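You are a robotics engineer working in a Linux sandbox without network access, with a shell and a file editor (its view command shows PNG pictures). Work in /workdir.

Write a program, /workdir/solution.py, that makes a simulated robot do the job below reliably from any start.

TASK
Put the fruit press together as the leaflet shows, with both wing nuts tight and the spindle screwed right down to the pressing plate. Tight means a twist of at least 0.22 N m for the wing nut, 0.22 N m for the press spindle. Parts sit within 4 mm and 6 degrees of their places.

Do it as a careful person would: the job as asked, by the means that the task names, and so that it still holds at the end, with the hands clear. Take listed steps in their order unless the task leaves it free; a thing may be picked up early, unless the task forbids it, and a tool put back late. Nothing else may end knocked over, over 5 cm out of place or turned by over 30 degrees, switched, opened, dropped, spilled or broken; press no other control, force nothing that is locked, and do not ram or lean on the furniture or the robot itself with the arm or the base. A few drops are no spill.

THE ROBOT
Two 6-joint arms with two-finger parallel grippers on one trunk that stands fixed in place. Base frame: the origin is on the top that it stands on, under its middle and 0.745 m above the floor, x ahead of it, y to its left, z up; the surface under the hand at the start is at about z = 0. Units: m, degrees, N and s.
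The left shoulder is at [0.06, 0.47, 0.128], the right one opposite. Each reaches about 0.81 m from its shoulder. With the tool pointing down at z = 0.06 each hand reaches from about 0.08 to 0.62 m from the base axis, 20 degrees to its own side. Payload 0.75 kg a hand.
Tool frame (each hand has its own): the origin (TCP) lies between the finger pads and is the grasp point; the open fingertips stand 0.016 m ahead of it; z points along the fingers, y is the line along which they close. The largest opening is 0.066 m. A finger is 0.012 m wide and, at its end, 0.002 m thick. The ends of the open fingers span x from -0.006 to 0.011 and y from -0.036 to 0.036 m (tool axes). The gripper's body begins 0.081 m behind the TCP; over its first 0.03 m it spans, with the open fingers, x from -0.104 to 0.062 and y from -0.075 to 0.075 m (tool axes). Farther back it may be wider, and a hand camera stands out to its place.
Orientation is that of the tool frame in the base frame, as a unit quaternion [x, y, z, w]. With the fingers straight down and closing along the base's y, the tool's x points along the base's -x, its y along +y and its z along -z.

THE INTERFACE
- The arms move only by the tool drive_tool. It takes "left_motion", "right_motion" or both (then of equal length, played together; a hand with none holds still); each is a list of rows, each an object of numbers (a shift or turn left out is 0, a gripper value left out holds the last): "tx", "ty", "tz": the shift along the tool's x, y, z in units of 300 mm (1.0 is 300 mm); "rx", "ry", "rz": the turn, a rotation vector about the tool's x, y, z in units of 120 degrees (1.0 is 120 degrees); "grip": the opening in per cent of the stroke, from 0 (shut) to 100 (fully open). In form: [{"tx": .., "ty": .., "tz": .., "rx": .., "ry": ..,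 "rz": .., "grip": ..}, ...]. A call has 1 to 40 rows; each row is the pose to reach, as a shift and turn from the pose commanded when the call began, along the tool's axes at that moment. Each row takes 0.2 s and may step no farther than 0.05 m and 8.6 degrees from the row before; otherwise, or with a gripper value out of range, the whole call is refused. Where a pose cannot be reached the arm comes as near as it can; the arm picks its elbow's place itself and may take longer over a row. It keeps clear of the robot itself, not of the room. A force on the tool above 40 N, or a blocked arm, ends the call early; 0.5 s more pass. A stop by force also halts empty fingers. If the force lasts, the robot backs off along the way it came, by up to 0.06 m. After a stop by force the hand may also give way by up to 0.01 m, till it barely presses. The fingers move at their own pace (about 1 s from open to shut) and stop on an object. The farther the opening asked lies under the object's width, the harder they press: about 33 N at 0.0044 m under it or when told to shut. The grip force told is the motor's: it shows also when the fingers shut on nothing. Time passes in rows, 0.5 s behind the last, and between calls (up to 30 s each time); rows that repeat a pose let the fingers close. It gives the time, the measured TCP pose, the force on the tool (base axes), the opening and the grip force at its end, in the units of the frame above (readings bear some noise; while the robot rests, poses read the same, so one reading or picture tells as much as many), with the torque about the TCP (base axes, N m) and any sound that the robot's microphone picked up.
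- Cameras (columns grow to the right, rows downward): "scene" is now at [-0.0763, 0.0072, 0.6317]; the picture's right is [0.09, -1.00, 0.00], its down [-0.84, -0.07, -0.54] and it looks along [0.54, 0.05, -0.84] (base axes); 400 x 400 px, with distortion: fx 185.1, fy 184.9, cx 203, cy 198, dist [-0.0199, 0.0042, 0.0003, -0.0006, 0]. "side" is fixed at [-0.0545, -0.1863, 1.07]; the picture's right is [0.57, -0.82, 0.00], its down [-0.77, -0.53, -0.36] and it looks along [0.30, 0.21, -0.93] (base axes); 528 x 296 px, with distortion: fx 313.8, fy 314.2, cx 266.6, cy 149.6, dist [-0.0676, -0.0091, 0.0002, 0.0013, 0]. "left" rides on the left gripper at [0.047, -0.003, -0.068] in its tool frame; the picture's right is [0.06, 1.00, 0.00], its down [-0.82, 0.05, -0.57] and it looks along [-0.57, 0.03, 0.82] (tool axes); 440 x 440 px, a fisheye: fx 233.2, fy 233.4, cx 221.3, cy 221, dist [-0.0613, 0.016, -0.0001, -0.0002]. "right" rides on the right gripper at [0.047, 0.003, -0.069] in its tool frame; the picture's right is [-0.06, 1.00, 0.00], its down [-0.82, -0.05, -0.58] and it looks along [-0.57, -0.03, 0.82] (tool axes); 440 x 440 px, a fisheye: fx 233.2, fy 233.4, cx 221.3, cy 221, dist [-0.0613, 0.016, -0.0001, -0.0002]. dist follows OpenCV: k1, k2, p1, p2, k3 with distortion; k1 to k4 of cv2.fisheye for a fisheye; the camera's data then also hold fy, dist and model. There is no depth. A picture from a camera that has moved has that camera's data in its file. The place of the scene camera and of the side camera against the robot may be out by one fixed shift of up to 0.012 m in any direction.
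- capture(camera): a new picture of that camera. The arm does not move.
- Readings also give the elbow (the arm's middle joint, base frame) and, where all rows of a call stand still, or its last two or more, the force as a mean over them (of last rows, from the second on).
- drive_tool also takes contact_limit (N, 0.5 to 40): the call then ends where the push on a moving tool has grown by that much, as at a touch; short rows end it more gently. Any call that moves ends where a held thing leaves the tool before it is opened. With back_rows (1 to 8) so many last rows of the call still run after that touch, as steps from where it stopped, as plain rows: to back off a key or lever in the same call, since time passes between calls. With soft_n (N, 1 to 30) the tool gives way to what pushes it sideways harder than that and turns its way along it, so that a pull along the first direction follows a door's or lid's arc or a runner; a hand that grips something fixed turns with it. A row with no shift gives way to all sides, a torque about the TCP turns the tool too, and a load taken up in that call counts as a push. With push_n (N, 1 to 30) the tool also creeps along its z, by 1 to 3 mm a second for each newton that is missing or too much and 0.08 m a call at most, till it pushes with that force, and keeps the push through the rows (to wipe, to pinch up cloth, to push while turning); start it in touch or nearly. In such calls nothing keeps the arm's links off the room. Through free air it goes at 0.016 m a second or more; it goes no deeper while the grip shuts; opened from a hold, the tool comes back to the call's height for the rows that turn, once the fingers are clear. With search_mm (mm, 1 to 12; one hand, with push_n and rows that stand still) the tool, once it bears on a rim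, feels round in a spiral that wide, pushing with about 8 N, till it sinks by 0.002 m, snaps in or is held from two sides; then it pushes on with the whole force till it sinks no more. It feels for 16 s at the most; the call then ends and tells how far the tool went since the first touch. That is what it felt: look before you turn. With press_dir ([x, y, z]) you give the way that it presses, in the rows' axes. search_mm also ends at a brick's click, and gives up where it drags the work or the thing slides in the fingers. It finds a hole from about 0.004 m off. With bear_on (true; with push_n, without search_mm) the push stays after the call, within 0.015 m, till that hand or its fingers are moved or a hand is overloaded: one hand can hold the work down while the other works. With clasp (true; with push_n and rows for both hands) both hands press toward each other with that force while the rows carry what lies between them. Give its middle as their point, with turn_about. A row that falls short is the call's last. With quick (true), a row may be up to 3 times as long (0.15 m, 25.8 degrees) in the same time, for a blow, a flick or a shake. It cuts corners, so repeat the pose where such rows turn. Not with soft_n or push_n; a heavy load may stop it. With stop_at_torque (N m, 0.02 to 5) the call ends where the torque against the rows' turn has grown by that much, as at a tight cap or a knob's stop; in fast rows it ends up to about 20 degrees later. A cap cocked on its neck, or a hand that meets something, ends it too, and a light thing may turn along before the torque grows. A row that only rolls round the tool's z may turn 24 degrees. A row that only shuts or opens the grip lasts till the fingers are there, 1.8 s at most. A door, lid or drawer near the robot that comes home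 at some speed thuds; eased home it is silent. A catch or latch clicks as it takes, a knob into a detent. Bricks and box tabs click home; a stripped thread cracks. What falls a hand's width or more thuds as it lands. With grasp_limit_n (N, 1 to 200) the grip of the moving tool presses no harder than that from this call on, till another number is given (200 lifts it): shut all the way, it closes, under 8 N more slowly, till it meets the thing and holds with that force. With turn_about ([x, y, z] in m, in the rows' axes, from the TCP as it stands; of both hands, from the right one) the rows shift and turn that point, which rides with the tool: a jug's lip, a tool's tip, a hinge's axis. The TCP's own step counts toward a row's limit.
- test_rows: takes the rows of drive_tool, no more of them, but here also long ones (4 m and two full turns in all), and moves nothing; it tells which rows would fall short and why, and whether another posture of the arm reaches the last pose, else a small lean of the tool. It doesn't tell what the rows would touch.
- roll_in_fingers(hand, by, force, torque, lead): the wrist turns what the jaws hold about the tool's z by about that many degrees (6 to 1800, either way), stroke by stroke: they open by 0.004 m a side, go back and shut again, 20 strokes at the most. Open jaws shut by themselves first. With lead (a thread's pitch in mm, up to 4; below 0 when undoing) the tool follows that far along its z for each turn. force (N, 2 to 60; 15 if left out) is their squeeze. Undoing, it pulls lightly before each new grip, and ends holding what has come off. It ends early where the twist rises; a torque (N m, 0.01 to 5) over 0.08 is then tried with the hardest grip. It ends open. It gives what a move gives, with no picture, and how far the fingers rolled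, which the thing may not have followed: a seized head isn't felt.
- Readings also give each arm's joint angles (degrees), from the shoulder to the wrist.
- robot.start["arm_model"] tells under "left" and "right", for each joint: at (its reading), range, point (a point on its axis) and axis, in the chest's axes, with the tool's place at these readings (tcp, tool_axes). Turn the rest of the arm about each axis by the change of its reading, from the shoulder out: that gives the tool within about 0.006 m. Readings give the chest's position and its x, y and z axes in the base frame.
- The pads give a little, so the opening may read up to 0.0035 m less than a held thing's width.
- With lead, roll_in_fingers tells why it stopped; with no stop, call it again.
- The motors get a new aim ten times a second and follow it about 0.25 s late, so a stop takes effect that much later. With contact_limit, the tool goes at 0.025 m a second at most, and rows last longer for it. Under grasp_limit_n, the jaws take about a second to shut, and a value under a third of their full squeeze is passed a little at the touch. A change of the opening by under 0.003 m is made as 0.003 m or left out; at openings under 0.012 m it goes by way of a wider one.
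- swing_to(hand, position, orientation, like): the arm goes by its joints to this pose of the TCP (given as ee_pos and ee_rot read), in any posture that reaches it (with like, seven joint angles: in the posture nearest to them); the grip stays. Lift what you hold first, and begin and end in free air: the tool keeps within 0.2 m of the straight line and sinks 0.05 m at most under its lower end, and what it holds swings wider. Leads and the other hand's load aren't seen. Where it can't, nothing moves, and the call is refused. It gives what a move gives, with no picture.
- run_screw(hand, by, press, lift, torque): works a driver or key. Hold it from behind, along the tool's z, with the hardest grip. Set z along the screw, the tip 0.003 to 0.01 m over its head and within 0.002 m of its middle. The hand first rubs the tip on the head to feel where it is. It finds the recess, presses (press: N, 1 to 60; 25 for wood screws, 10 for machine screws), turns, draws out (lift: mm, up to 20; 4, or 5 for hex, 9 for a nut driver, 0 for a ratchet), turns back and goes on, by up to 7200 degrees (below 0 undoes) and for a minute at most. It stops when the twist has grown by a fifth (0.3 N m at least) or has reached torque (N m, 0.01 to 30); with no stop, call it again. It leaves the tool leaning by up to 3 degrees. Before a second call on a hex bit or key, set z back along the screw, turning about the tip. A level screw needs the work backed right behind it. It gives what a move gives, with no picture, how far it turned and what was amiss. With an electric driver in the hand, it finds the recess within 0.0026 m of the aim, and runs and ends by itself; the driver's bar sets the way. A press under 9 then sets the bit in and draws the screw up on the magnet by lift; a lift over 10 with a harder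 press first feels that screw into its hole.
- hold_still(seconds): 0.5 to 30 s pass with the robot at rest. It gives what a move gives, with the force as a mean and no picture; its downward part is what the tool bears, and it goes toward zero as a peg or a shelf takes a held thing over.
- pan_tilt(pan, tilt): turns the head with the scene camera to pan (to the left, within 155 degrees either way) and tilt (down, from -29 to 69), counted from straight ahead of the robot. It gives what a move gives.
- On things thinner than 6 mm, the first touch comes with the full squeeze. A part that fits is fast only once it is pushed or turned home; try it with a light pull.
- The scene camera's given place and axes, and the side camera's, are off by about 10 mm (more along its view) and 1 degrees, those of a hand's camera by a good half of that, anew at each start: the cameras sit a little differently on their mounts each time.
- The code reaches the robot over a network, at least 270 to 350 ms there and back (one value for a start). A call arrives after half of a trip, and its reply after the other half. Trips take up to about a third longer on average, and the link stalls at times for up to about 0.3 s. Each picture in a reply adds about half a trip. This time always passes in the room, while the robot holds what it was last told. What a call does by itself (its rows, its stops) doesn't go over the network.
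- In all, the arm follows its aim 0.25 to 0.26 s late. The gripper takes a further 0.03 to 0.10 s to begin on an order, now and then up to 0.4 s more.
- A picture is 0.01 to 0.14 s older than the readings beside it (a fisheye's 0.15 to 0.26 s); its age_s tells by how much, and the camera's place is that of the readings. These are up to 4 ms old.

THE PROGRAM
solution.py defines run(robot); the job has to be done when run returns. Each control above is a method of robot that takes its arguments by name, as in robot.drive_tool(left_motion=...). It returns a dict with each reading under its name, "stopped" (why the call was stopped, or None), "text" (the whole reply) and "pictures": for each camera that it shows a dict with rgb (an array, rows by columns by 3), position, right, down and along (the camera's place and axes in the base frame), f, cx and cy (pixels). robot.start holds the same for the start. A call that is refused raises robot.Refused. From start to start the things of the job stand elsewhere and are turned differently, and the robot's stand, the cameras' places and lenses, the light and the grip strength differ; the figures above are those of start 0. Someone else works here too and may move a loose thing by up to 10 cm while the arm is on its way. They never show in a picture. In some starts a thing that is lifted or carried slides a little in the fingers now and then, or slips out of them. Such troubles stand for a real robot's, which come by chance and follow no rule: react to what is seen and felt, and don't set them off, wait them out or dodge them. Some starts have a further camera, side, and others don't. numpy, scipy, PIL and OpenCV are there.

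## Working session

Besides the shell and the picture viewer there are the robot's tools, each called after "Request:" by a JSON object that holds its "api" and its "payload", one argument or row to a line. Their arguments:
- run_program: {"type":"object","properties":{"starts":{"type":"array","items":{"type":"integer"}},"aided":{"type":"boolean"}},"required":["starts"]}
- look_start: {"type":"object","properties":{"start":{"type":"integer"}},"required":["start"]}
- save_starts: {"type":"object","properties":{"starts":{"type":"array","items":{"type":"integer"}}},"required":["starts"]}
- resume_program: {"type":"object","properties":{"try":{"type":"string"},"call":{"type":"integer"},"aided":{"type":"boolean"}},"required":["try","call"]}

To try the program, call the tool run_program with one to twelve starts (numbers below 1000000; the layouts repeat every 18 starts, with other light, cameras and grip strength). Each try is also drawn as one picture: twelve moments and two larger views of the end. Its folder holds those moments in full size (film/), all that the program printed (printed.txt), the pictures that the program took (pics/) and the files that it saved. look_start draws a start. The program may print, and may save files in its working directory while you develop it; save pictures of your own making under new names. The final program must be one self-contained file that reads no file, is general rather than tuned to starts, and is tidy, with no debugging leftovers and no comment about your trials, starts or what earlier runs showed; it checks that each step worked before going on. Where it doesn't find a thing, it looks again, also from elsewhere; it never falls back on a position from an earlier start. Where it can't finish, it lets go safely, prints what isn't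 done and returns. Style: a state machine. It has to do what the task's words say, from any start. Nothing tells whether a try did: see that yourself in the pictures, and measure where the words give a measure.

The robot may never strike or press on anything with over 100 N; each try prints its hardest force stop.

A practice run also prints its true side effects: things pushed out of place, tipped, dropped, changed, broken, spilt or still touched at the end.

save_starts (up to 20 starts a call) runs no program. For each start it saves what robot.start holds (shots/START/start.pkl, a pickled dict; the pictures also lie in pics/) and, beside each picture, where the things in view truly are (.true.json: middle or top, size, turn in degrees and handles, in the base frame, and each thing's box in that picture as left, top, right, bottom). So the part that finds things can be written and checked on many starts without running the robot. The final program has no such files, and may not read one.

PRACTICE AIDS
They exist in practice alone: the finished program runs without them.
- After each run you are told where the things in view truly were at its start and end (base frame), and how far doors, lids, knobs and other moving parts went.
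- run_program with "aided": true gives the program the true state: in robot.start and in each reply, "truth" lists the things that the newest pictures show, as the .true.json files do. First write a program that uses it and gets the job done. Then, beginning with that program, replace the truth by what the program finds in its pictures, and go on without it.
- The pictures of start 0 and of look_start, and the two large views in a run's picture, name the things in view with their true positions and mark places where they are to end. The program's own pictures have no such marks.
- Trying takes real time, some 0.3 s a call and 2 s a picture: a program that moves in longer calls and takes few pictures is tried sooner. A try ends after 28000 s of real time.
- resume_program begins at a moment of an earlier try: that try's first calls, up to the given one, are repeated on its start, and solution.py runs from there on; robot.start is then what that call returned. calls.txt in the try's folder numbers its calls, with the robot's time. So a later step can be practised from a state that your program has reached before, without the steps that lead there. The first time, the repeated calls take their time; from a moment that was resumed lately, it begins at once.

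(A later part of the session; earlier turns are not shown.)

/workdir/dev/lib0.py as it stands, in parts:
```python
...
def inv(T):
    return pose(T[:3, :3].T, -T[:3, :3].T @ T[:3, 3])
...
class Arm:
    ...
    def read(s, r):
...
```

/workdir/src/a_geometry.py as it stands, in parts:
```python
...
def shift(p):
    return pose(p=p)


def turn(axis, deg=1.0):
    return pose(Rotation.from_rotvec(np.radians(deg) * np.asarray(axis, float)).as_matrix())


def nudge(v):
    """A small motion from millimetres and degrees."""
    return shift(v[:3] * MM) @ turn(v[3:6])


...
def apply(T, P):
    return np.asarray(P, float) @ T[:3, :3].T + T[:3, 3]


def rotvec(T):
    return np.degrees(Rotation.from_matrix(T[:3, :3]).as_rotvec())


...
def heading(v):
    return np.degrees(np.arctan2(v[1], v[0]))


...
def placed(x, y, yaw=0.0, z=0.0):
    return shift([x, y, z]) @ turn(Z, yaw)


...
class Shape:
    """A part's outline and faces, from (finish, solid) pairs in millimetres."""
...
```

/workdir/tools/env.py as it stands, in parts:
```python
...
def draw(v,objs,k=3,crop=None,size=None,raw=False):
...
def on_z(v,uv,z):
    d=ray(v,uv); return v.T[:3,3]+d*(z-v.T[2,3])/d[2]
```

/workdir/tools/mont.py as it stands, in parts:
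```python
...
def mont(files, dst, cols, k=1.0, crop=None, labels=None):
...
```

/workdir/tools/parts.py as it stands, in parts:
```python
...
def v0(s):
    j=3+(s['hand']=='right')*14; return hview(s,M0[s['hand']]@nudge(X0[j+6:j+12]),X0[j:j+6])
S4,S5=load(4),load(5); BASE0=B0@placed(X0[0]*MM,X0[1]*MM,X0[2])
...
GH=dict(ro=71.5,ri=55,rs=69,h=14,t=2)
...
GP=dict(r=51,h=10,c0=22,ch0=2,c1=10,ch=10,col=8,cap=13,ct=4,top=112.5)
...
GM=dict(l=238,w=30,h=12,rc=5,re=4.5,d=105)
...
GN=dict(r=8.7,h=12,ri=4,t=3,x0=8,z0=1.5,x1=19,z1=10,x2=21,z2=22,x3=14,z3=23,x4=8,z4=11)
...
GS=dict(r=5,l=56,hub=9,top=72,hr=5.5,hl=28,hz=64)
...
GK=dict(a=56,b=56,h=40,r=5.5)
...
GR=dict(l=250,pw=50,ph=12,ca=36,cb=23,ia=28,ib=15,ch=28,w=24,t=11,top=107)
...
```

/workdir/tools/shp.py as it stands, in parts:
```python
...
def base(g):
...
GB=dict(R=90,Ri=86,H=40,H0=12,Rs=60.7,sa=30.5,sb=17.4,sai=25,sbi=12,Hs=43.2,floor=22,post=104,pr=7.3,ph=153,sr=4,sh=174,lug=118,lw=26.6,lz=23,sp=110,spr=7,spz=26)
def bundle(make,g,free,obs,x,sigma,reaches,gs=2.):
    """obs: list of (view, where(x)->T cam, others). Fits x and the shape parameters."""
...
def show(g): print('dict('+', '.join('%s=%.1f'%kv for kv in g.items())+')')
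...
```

View /workdir/v/a.png

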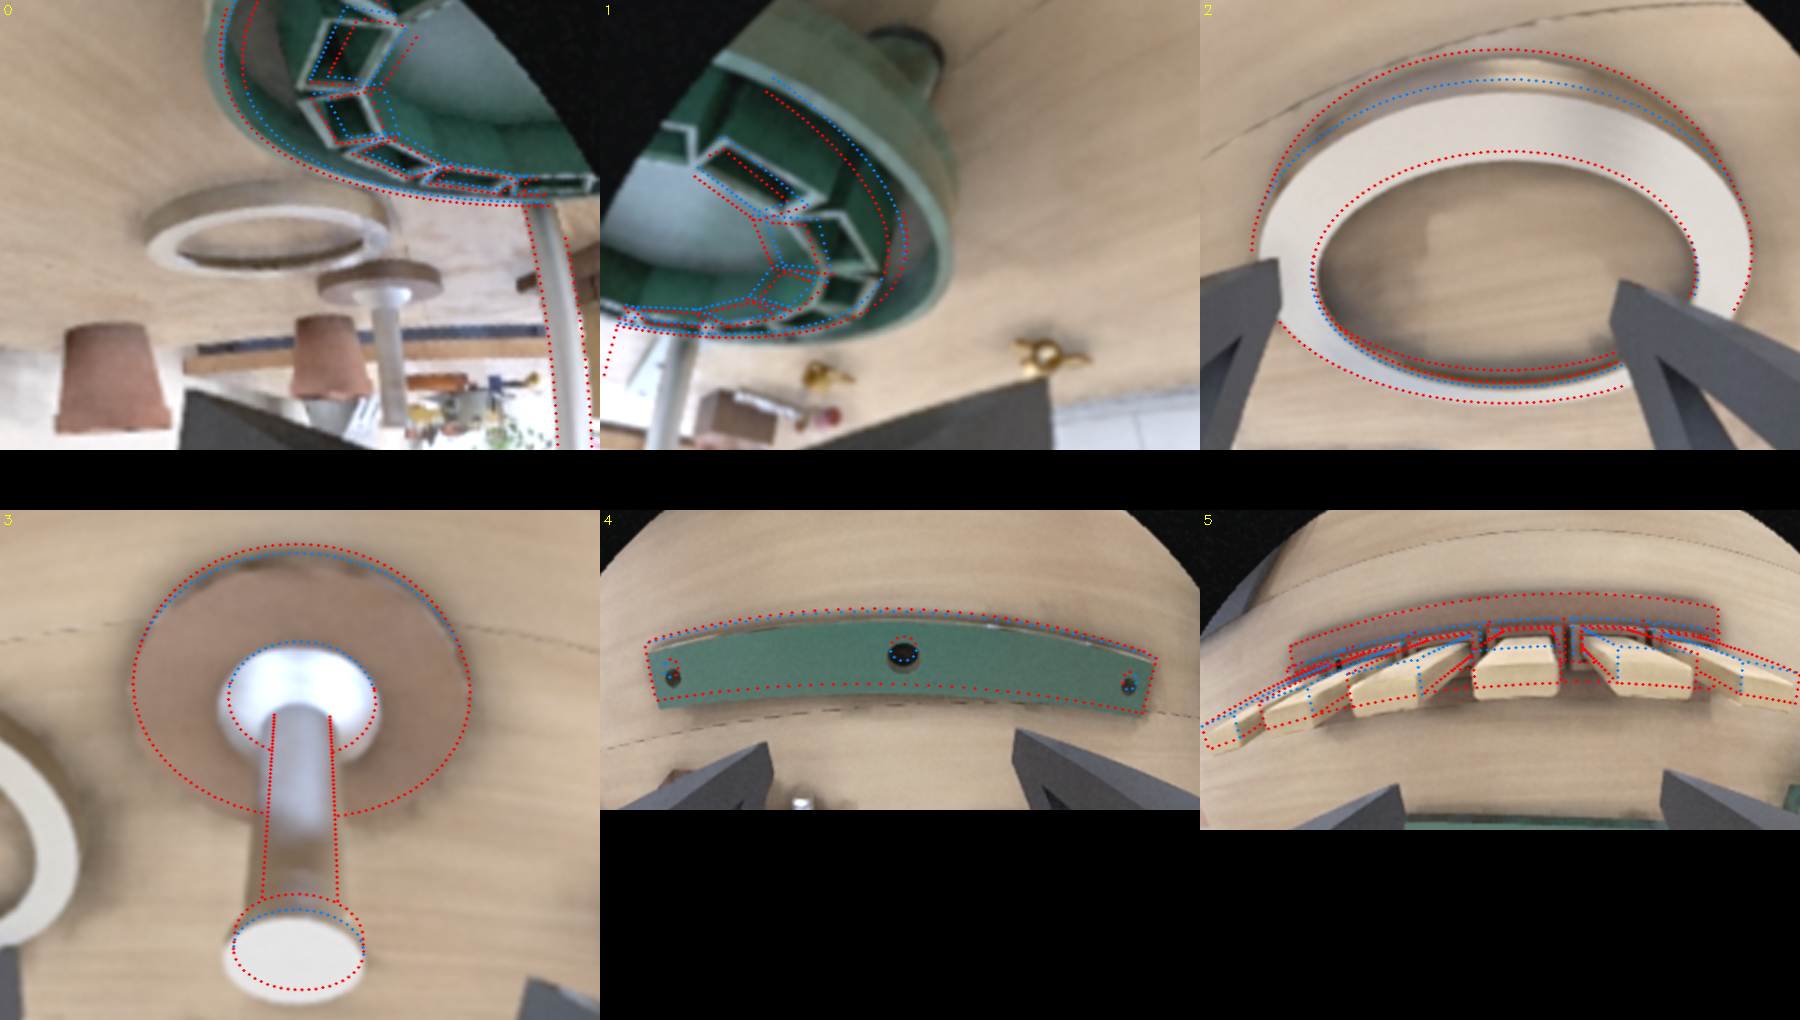

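```bash
cd /workdir/tools && cat > parts2.py <<'E'
from parts import *
mb=Shape(base(GB))
for nm,S,idx in(('4',S4,(4,5,6,8,12,41,42)),('5',S5,(10,19,20,21,22,24,25,6,7))):
    for i in idx:
        v=v0(S[i]); best=max((fit(v,mb,shift([dx,dy,0])@BASE0,[8,8,3,.5,.5,3],(10,6,3,2)) for dx in(-.01,0,.01) for dy in(-.01,0,.01)),key=lambda a:a[1]); print(nm,i,v.hand,round(best[1],2),best[0][:3,3]*1e3,rotvec(best[0]))
def multi(make,g,free,views,T0,sig=(5,5,.01,.01,.01,3),others=(),reaches=(10,6,4,3,2,2),vs=1.):
    V=[v0(s) for s in views]; P=shift(T0[:3,3])
    def mk(k): return lambda x:inv(V[k].T)@shift(x[6+3*k:9+3*k]*MM)@P@nudge(x[:6])@inv(P)@T0
    x,g,sc=bundle(make,g,free,[(v,mk(k),others) for k,v in enumerate(V)],np.zeros(6+3*len(V)),np.r_[sig,[vs]*3*len(V)],reaches,1.)
    show(g); T=P@nudge(x[:6])@inv(P)@T0; print(T[:3,3]*1e3,rotvec(T),sc,x[6:]); m=Shape(make(g))
    return [(v,[(m,v.T@mk(k)(x))]) for k,v in enumerate(V)]
if __name__=='__main__':
  im=[]
  r=multi(hoop,GH,['ro','ri','h','t'],[S4[i] for i in(9,12,14,15,16,17,20)],placed(.461,.261),(5,5,3,.01,.01,.01)); im+=[draw(*r[k],2,size=(300,220)) for k in(3,4)]
  GP.update(col=10,cap=14,c0=25,c1=11)
  r=multi(plate,GP,['r','h','c0','col','cap','top','ct'],[S4[18],S4[19],S5[8],S5[9]],placed(.414,.414),(5,5,3,.01,.01,.01)); im+=[draw(*r[k],3,size=(200,170)) for k in(3,)]
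  r=multi(beam,GM,['l','w','rc','re','d'],[S4[i] for i in(37,38,39,40,34,29)],placed(.36,-.215,-95),(5,5,3,.01,.01,2)); im+=[draw(*r[k],1.5,size=(400,200)) for k in(1,)]
  r=multi(rack,GR,[k for k in GR if k!='top'],[S4[i] for i in(40,)],placed(.23,-.262,-90),(5,5,3,.01,.01,2)); im+=[draw(*r[k],3,size=(200,120)) for k in(0,)]
  r=multi(rack,GR,[k for k in GR if k!='top'],[S4[i] for i in(20,21)],placed(.217,.35,-116),(5,5,3,.01,.01,2)); im+=[draw(*r[k],3,size=(200,120)) for k in(1,)]
  mont(im,'/workdir/v/a.png',3,1)
E
python3 parts2.py
```

```text
4 4 left 0.67 [323.29  49.1   -0.71] [ 0.05 -0.02  0.08]
4 5 left 0.68 [322.97  49.21  -0.95] [ 0.05 -0.08  0.15]
4 6 left 0.65 [323.19  49.32  -0.54] [ 0.14 -0.14  0.12]
4 8 left 0.67 [323.4   49.13  -0.86] [ 0.04 -0.15  0.23]
4 12 left 0.64 [323.09  48.21  -0.01] [-0.16  0.05  0.04]
4 41 right 0.67 [322.68  49.34  -0.33] [-0.03  0.15  0.05]
4 42 right 0.69 [322.65  49.2   -0.59] [-0.05  0.07 -0.02]
5 10 right 0.63 [322.84  49.51   1.02] [ 0.17 -0.03  0.51]
5 19 right 0.61 [323.11  49.88  -0.25] [0.07 0.02 0.36]
5 20 right 0.58 [323.08  49.18  -0.01] [-0.04 -0.09  0.12]
5 21 right 0.66 [323.52  49.26  -0.87] [0.09 0.17 1.14]
5 22 right 0.63 [327.03  49.2   -0.6 ] [-0.03  0.14  2.07]
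5 24 right 0.65 [338.78  47.87  -0.19] [-0.05 -0.25 13.77]
5 25 right 0.43 [338.25  48.24  -1.37] [ 0.1  -0.07  2.79]
5 6 left 0.41 [339.01  46.63  -0.54] [-0.25 -0.25  1.62]
5 7 left 0.42 [337.4   51.99   2.15] [0.22 0.04 0.39]
dict(ro=71.3, ri=55.2, rs=69.0, h=12.8, t=0.2)
[463.66 260.91   1.19] [-0. -0. -0.] [0.67 0.69 0.74 0.69 0.65 0.74 0.7 ] [-0.38  0.03  0.09 -0.38 -0.37 -0.24  0.47  0.35 -0.22  0.55 -0.02  0.34 -0.    0.2   0.22  0.24 -0.12 -0.33 -0.38 -0.08  0.27]
dict(r=50.8, h=12.9, c0=24.0, ch0=2.0, c1=11.0, ch=10.0, col=11.1, cap=14.1, ct=0.1, top=112.1)
[416.92 413.05   1.  ] [ 0. -0. -0.] [0.59 0.6  0.55 0.56] [-0.06 -0.01 -0.2   0.17  0.11  0.26  0.04 -0.15 -0.13 -0.03  0.01  0.17]
dict(l=236.8, w=29.3, h=12.0, rc=6.4, re=4.5, d=104.8)
[ 364.06 -215.15    0.53] [  0.     0.   -94.43] [0.69 0.62 0.66 0.58 0.57 0.65] [-0.18  0.28  0.08 -0.03  0.12  0.02  0.3  -0.   -0.21 -0.15 -0.25 -0.09 -0.11  0.03 -0.05  0.34 -0.19  0.31]
dict(l=249.6, pw=58.2, ph=12.1, ca=36.1, cb=22.2, ia=28.7, ib=12.3, ch=28.6, w=23.2, t=10.2, top=107.0)
[ 233.96 -262.65   -0.03] [ -0.     0.   -89.96] [0.68] [ 0.16 -0.03 -0.  ]
dict(l=249.3, pw=60.2, ph=11.7, ca=36.4, cb=22.0, ia=28.9, ib=12.0, ch=27.6, w=23.1, t=9.9, top=107.0)
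[219.78 349.01   0.58] [   0.      0.   -115.84] [0.64 0.65] [ 0.36 -0.16  0.15 -0.25  0.12 -0.09]
```

View /workdir/v/a.png

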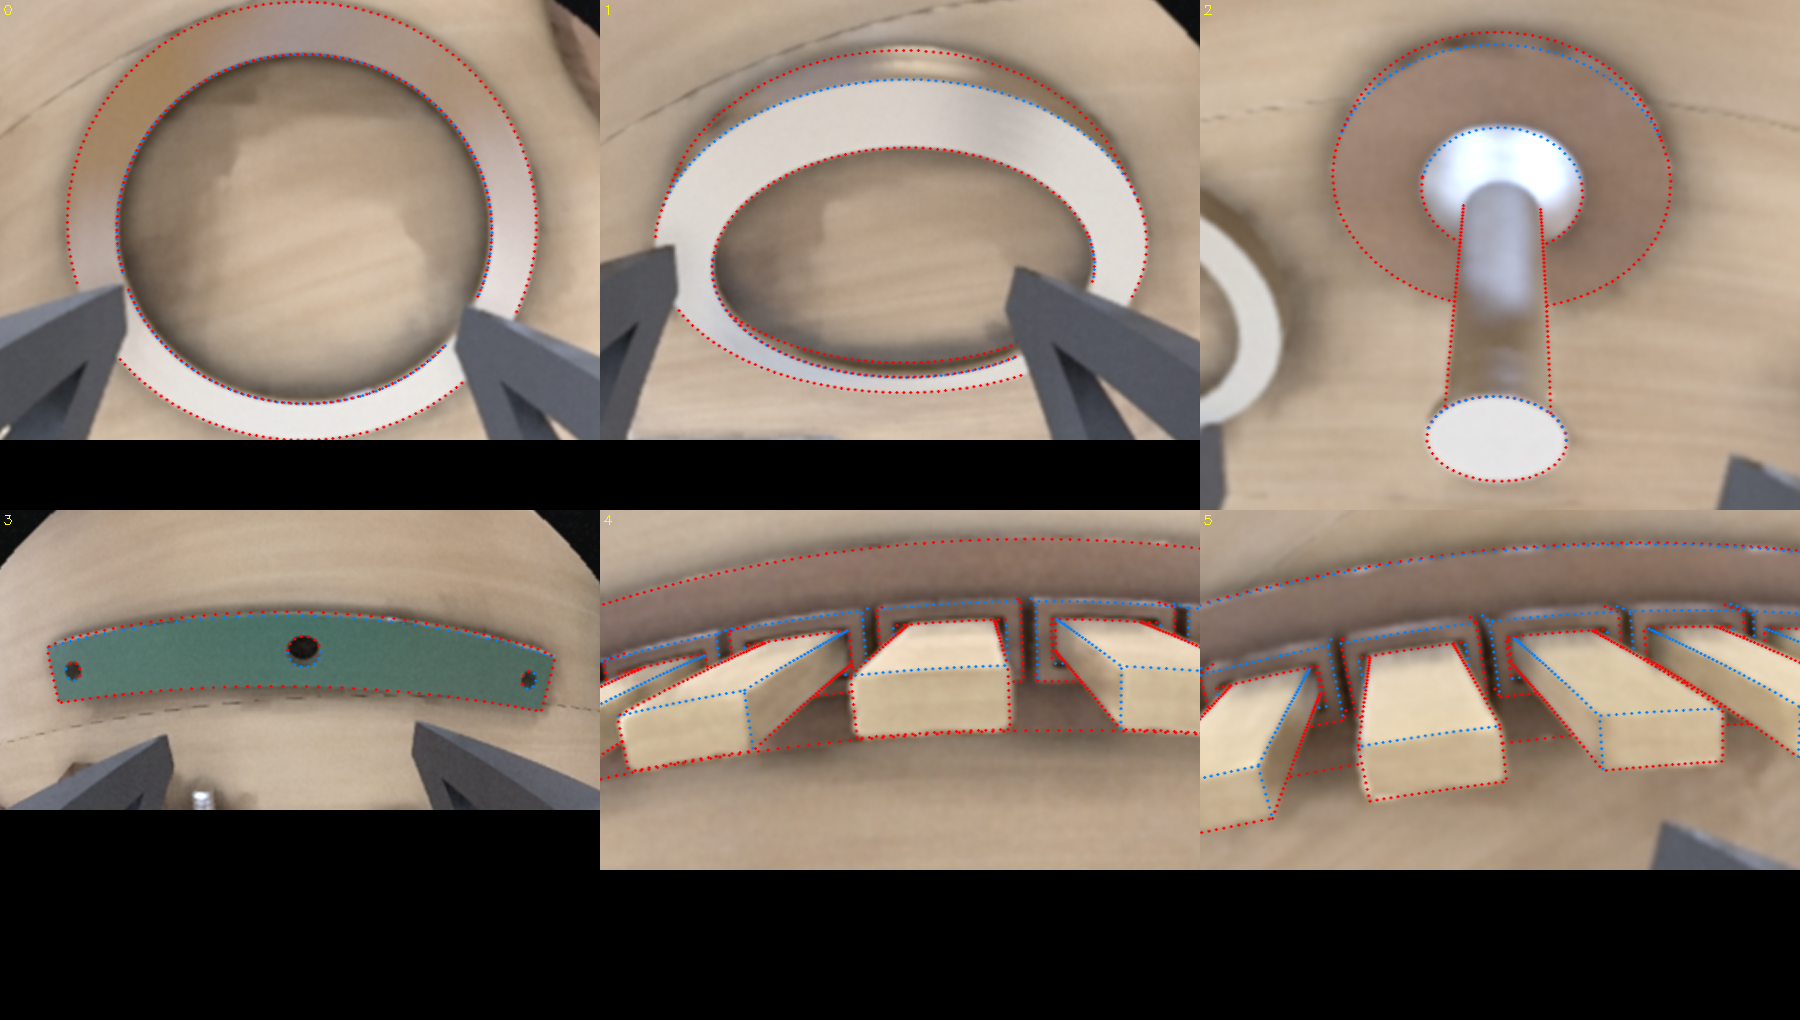

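```bash
cd /workdir/tools && cat > parts3.py <<'E'
from parts import *
exec(open('parts2.py').read().split("def multi")[1].join(["def multi",""]).split("if __name__")[0])
lie=lambda x,y,yaw,z,c,tilt=0:placed(x,y,yaw,z)@turn(X,-90+tilt)@up(-c)
V={i:v0(S4[i]) for i in(29,30,31,34,35,36,37)}
for nm,uv in dict(hubbot=(194,155),hubtop=(184,133),w1=(141,133),w2=(225,88)).items(): print(nm,on_z(V[30],uv,.009)*1e3)
a,b=on_z(V[30],(194,155),.009),on_z(V[30],(184,133),.009); T=lie(a[0],a[1],heading(b-a)-90,.009,0)
print([ (apply(inv(T),on_z(V[30],(50+(x-544)/1.6,y/1.6),.0105))*1e3).round(1) for x,y in((812,207),(845,184),(829,138),(797,152),(795,188),(757,250),(713,254),(690,215),(707,198),(745,217))])
GN.update(x0=8.5,z0=3,x1=20,z1=9,x2=21,z2=21,x3=13,z3=22.5,x4=8.5,z4=12)
r=multi(nut,GN,list(GN),[S4[i] for i in(28,29,30,31,35)],T,(3,3,1,5,5,5),vs=.5); im=[draw(*r[k],6,size=(100,80)) for k in(1,2,3)]
a,b=on_z(V[34],(218,80),.005),on_z(V[34],(150,187),.009); T=lie(a[0],a[1],heading(b-a)-90,.005,0,3.5)
r=multi(spindle,GS,list(GS),[S4[i] for i in(33,34,35,36,37)],T,(4,4,1,3,3,3),vs=.5); im+=[draw(*r[k],3.5,size=(170,150)) for k in(1,2,3)]
GK.update(h=42)
r=multi(block,GK,list(GK),[S4[i] for i in(33,34,36,37,39)],placed(.443,-.323,-10),(4,4,.01,.01,.01,10),vs=.5); im+=[draw(*r[k],3.5,size=(170,150)) for k in(1,2,3)]
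mont(im,'/workdir/v/a.png',3,1)
E
python3 parts3.py
```

```text
hubbot [ 461.8  -155.72    9.  ]
hubtop [ 470.8  -161.52    9.  ]
w1 [ 486.99 -151.46    9.  ]
w2 [ 468.36 -186.9     9.  ]
[array([13.6, -1.5,  7.1]), array([23.5, -1.5,  9.9]), array([24. , -1.5, 22.7]), array([15.5, -1.5, 22.1]), array([11.5, -1.5, 13.4]), array([-4.2, -1.5,  1.6]), array([-15.9,  -1.5,   5.5]), array([-16.8,  -1.5,  18.3]), array([-10.4,  -1.5,  20.4]), array([-3.3, -1.5, 11.3])]
dict(r=9.0, h=12.1, ri=4.3, t=2.8, x0=8.5, z0=2.6, x1=18.8, z1=8.2, x2=20.8, z2=21.3, x3=13.1, z3=22.1, x4=7.6, z4=12.3)
[ 458.73 -160.52    8.91] [-55.52  88.45 -87.18] [0.65 0.65 0.67 0.7  0.68] [-0.06 -0.05 -0.06  0.09  0.08  0.11 -0.2   0.04  0.07  0.03  0.08 -0.05  0.07 -0.29 -0.1 ]
dict(r=5.4, l=57.9, hub=5.7, top=67.8, hr=5.0, hl=27.0, hz=62.5)
[ 429.59 -270.07    5.44] [-61.89  71.46 -77.05] [0.39 0.39 0.35 0.44 0.37] [-0.12  0.14  0.03 -0.06 -0.11 -0.02 -0.02 -0.05  0.04 -0.01 -0.01 -0.01  0.2   0.03  0.08]
dict(a=59.3, b=59.2, h=34.5, r=7.0)
[ 444.55 -325.83   -0.  ] [ 0.    0.   -8.16] [0.66 0.67 0.68 0.62 0.68] [ 0.07  0.18 -0.08  0.12 -0.01 -0.12  0.23 -0.21 -0.07 -0.26  0.13  0.09 -0.14 -0.14 -0.01]
```

View /workdir/v/a.png

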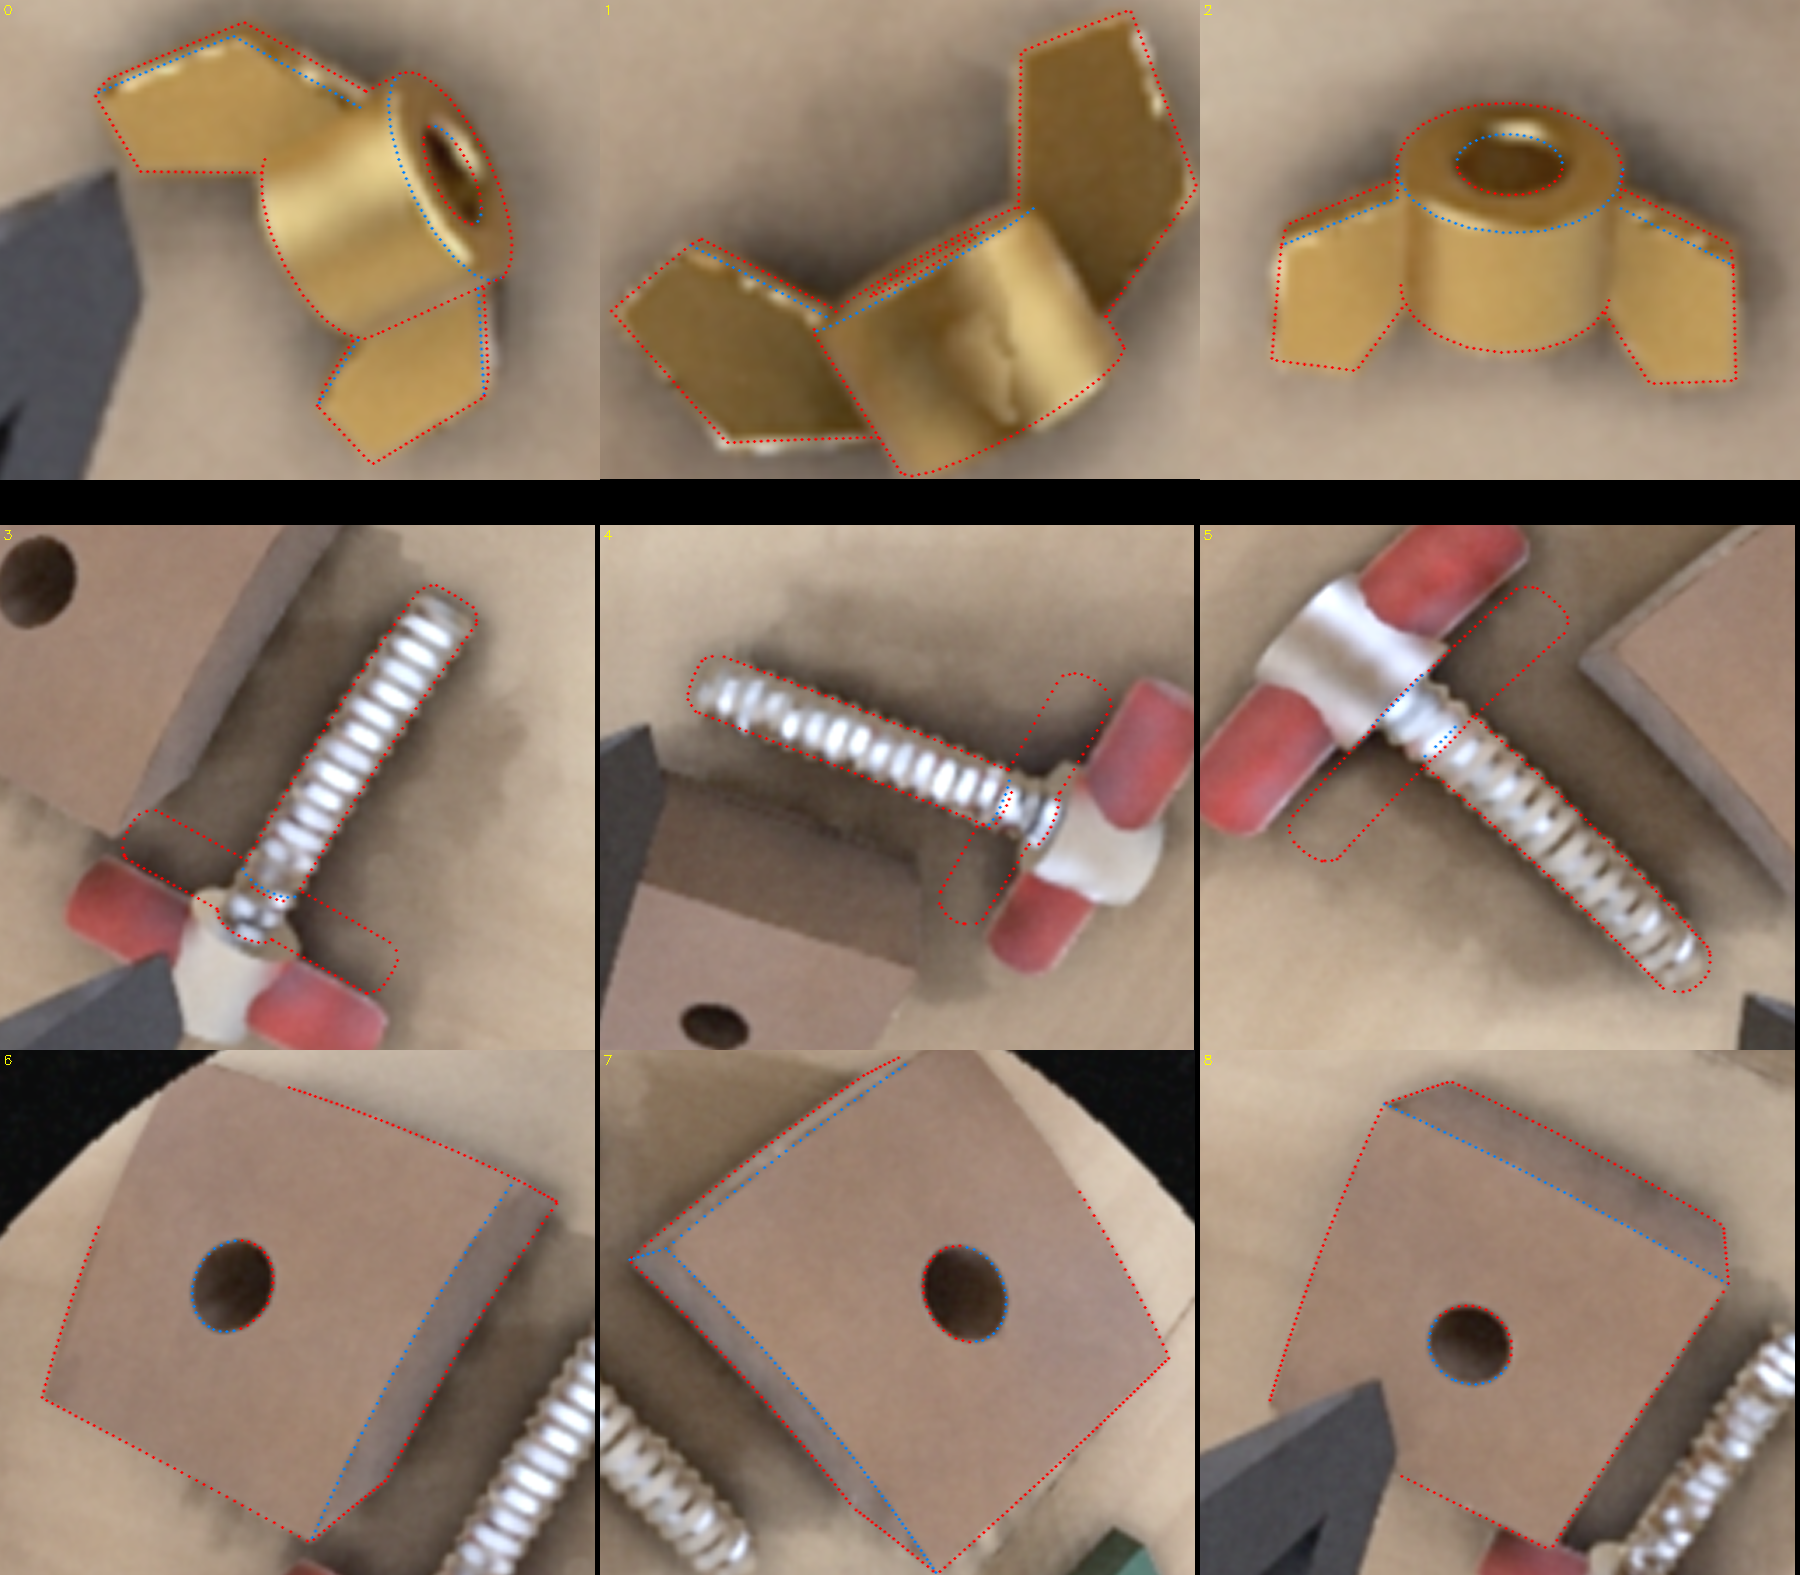

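```bash
cd /workdir/tools && cat > parts4.py <<'E'
from parts import *
exec(open('parts2.py').read().split("def multi")[1].join(["def multi",""]).split("if __name__")[0])
GS.update(r=5.5,l=67,hub=10,top=87,hr=7,hl=32,hz=78)
T=shift([.4296,-.27,.0054])@turn([-61.89,71.46,-77.05])
r=multi(spindle,GS,list(GS),[S4[i] for i in(33,34,35,36,37)],T,(4,4,1,3,3,3),vs=.5); im=[draw(*r[k],3.5,size=(170,170)) for k in(1,2,3)]
GB.update(H0=30)
im+=[draw(v0(S5[i]),[(Shape(base(GB)),placed(*p))],3,size=(200,200),raw=0) for i,p in((21,(.3235,.0493,1.1)),(7,(.3388,.0479,13.8)),(6,(.3388,.0479,13.8)))]
mont(im,'/workdir/v/a.png',3,1)
E
python3 parts4.py
```

```text
dict(r=5.4, l=65.8, hub=10.9, top=84.9, hr=7.4, hl=31.5, hz=76.0)
[ 431.63 -270.41    5.49] [-62.16  71.2  -77.19] [0.69 0.7  0.62 0.71 0.65] [ 0.11  0.12  0.   -0.05 -0.15 -0.02 -0.06 -0.05  0.04  0.01 -0.06 -0.03  0.03  0.14  0.02]
```

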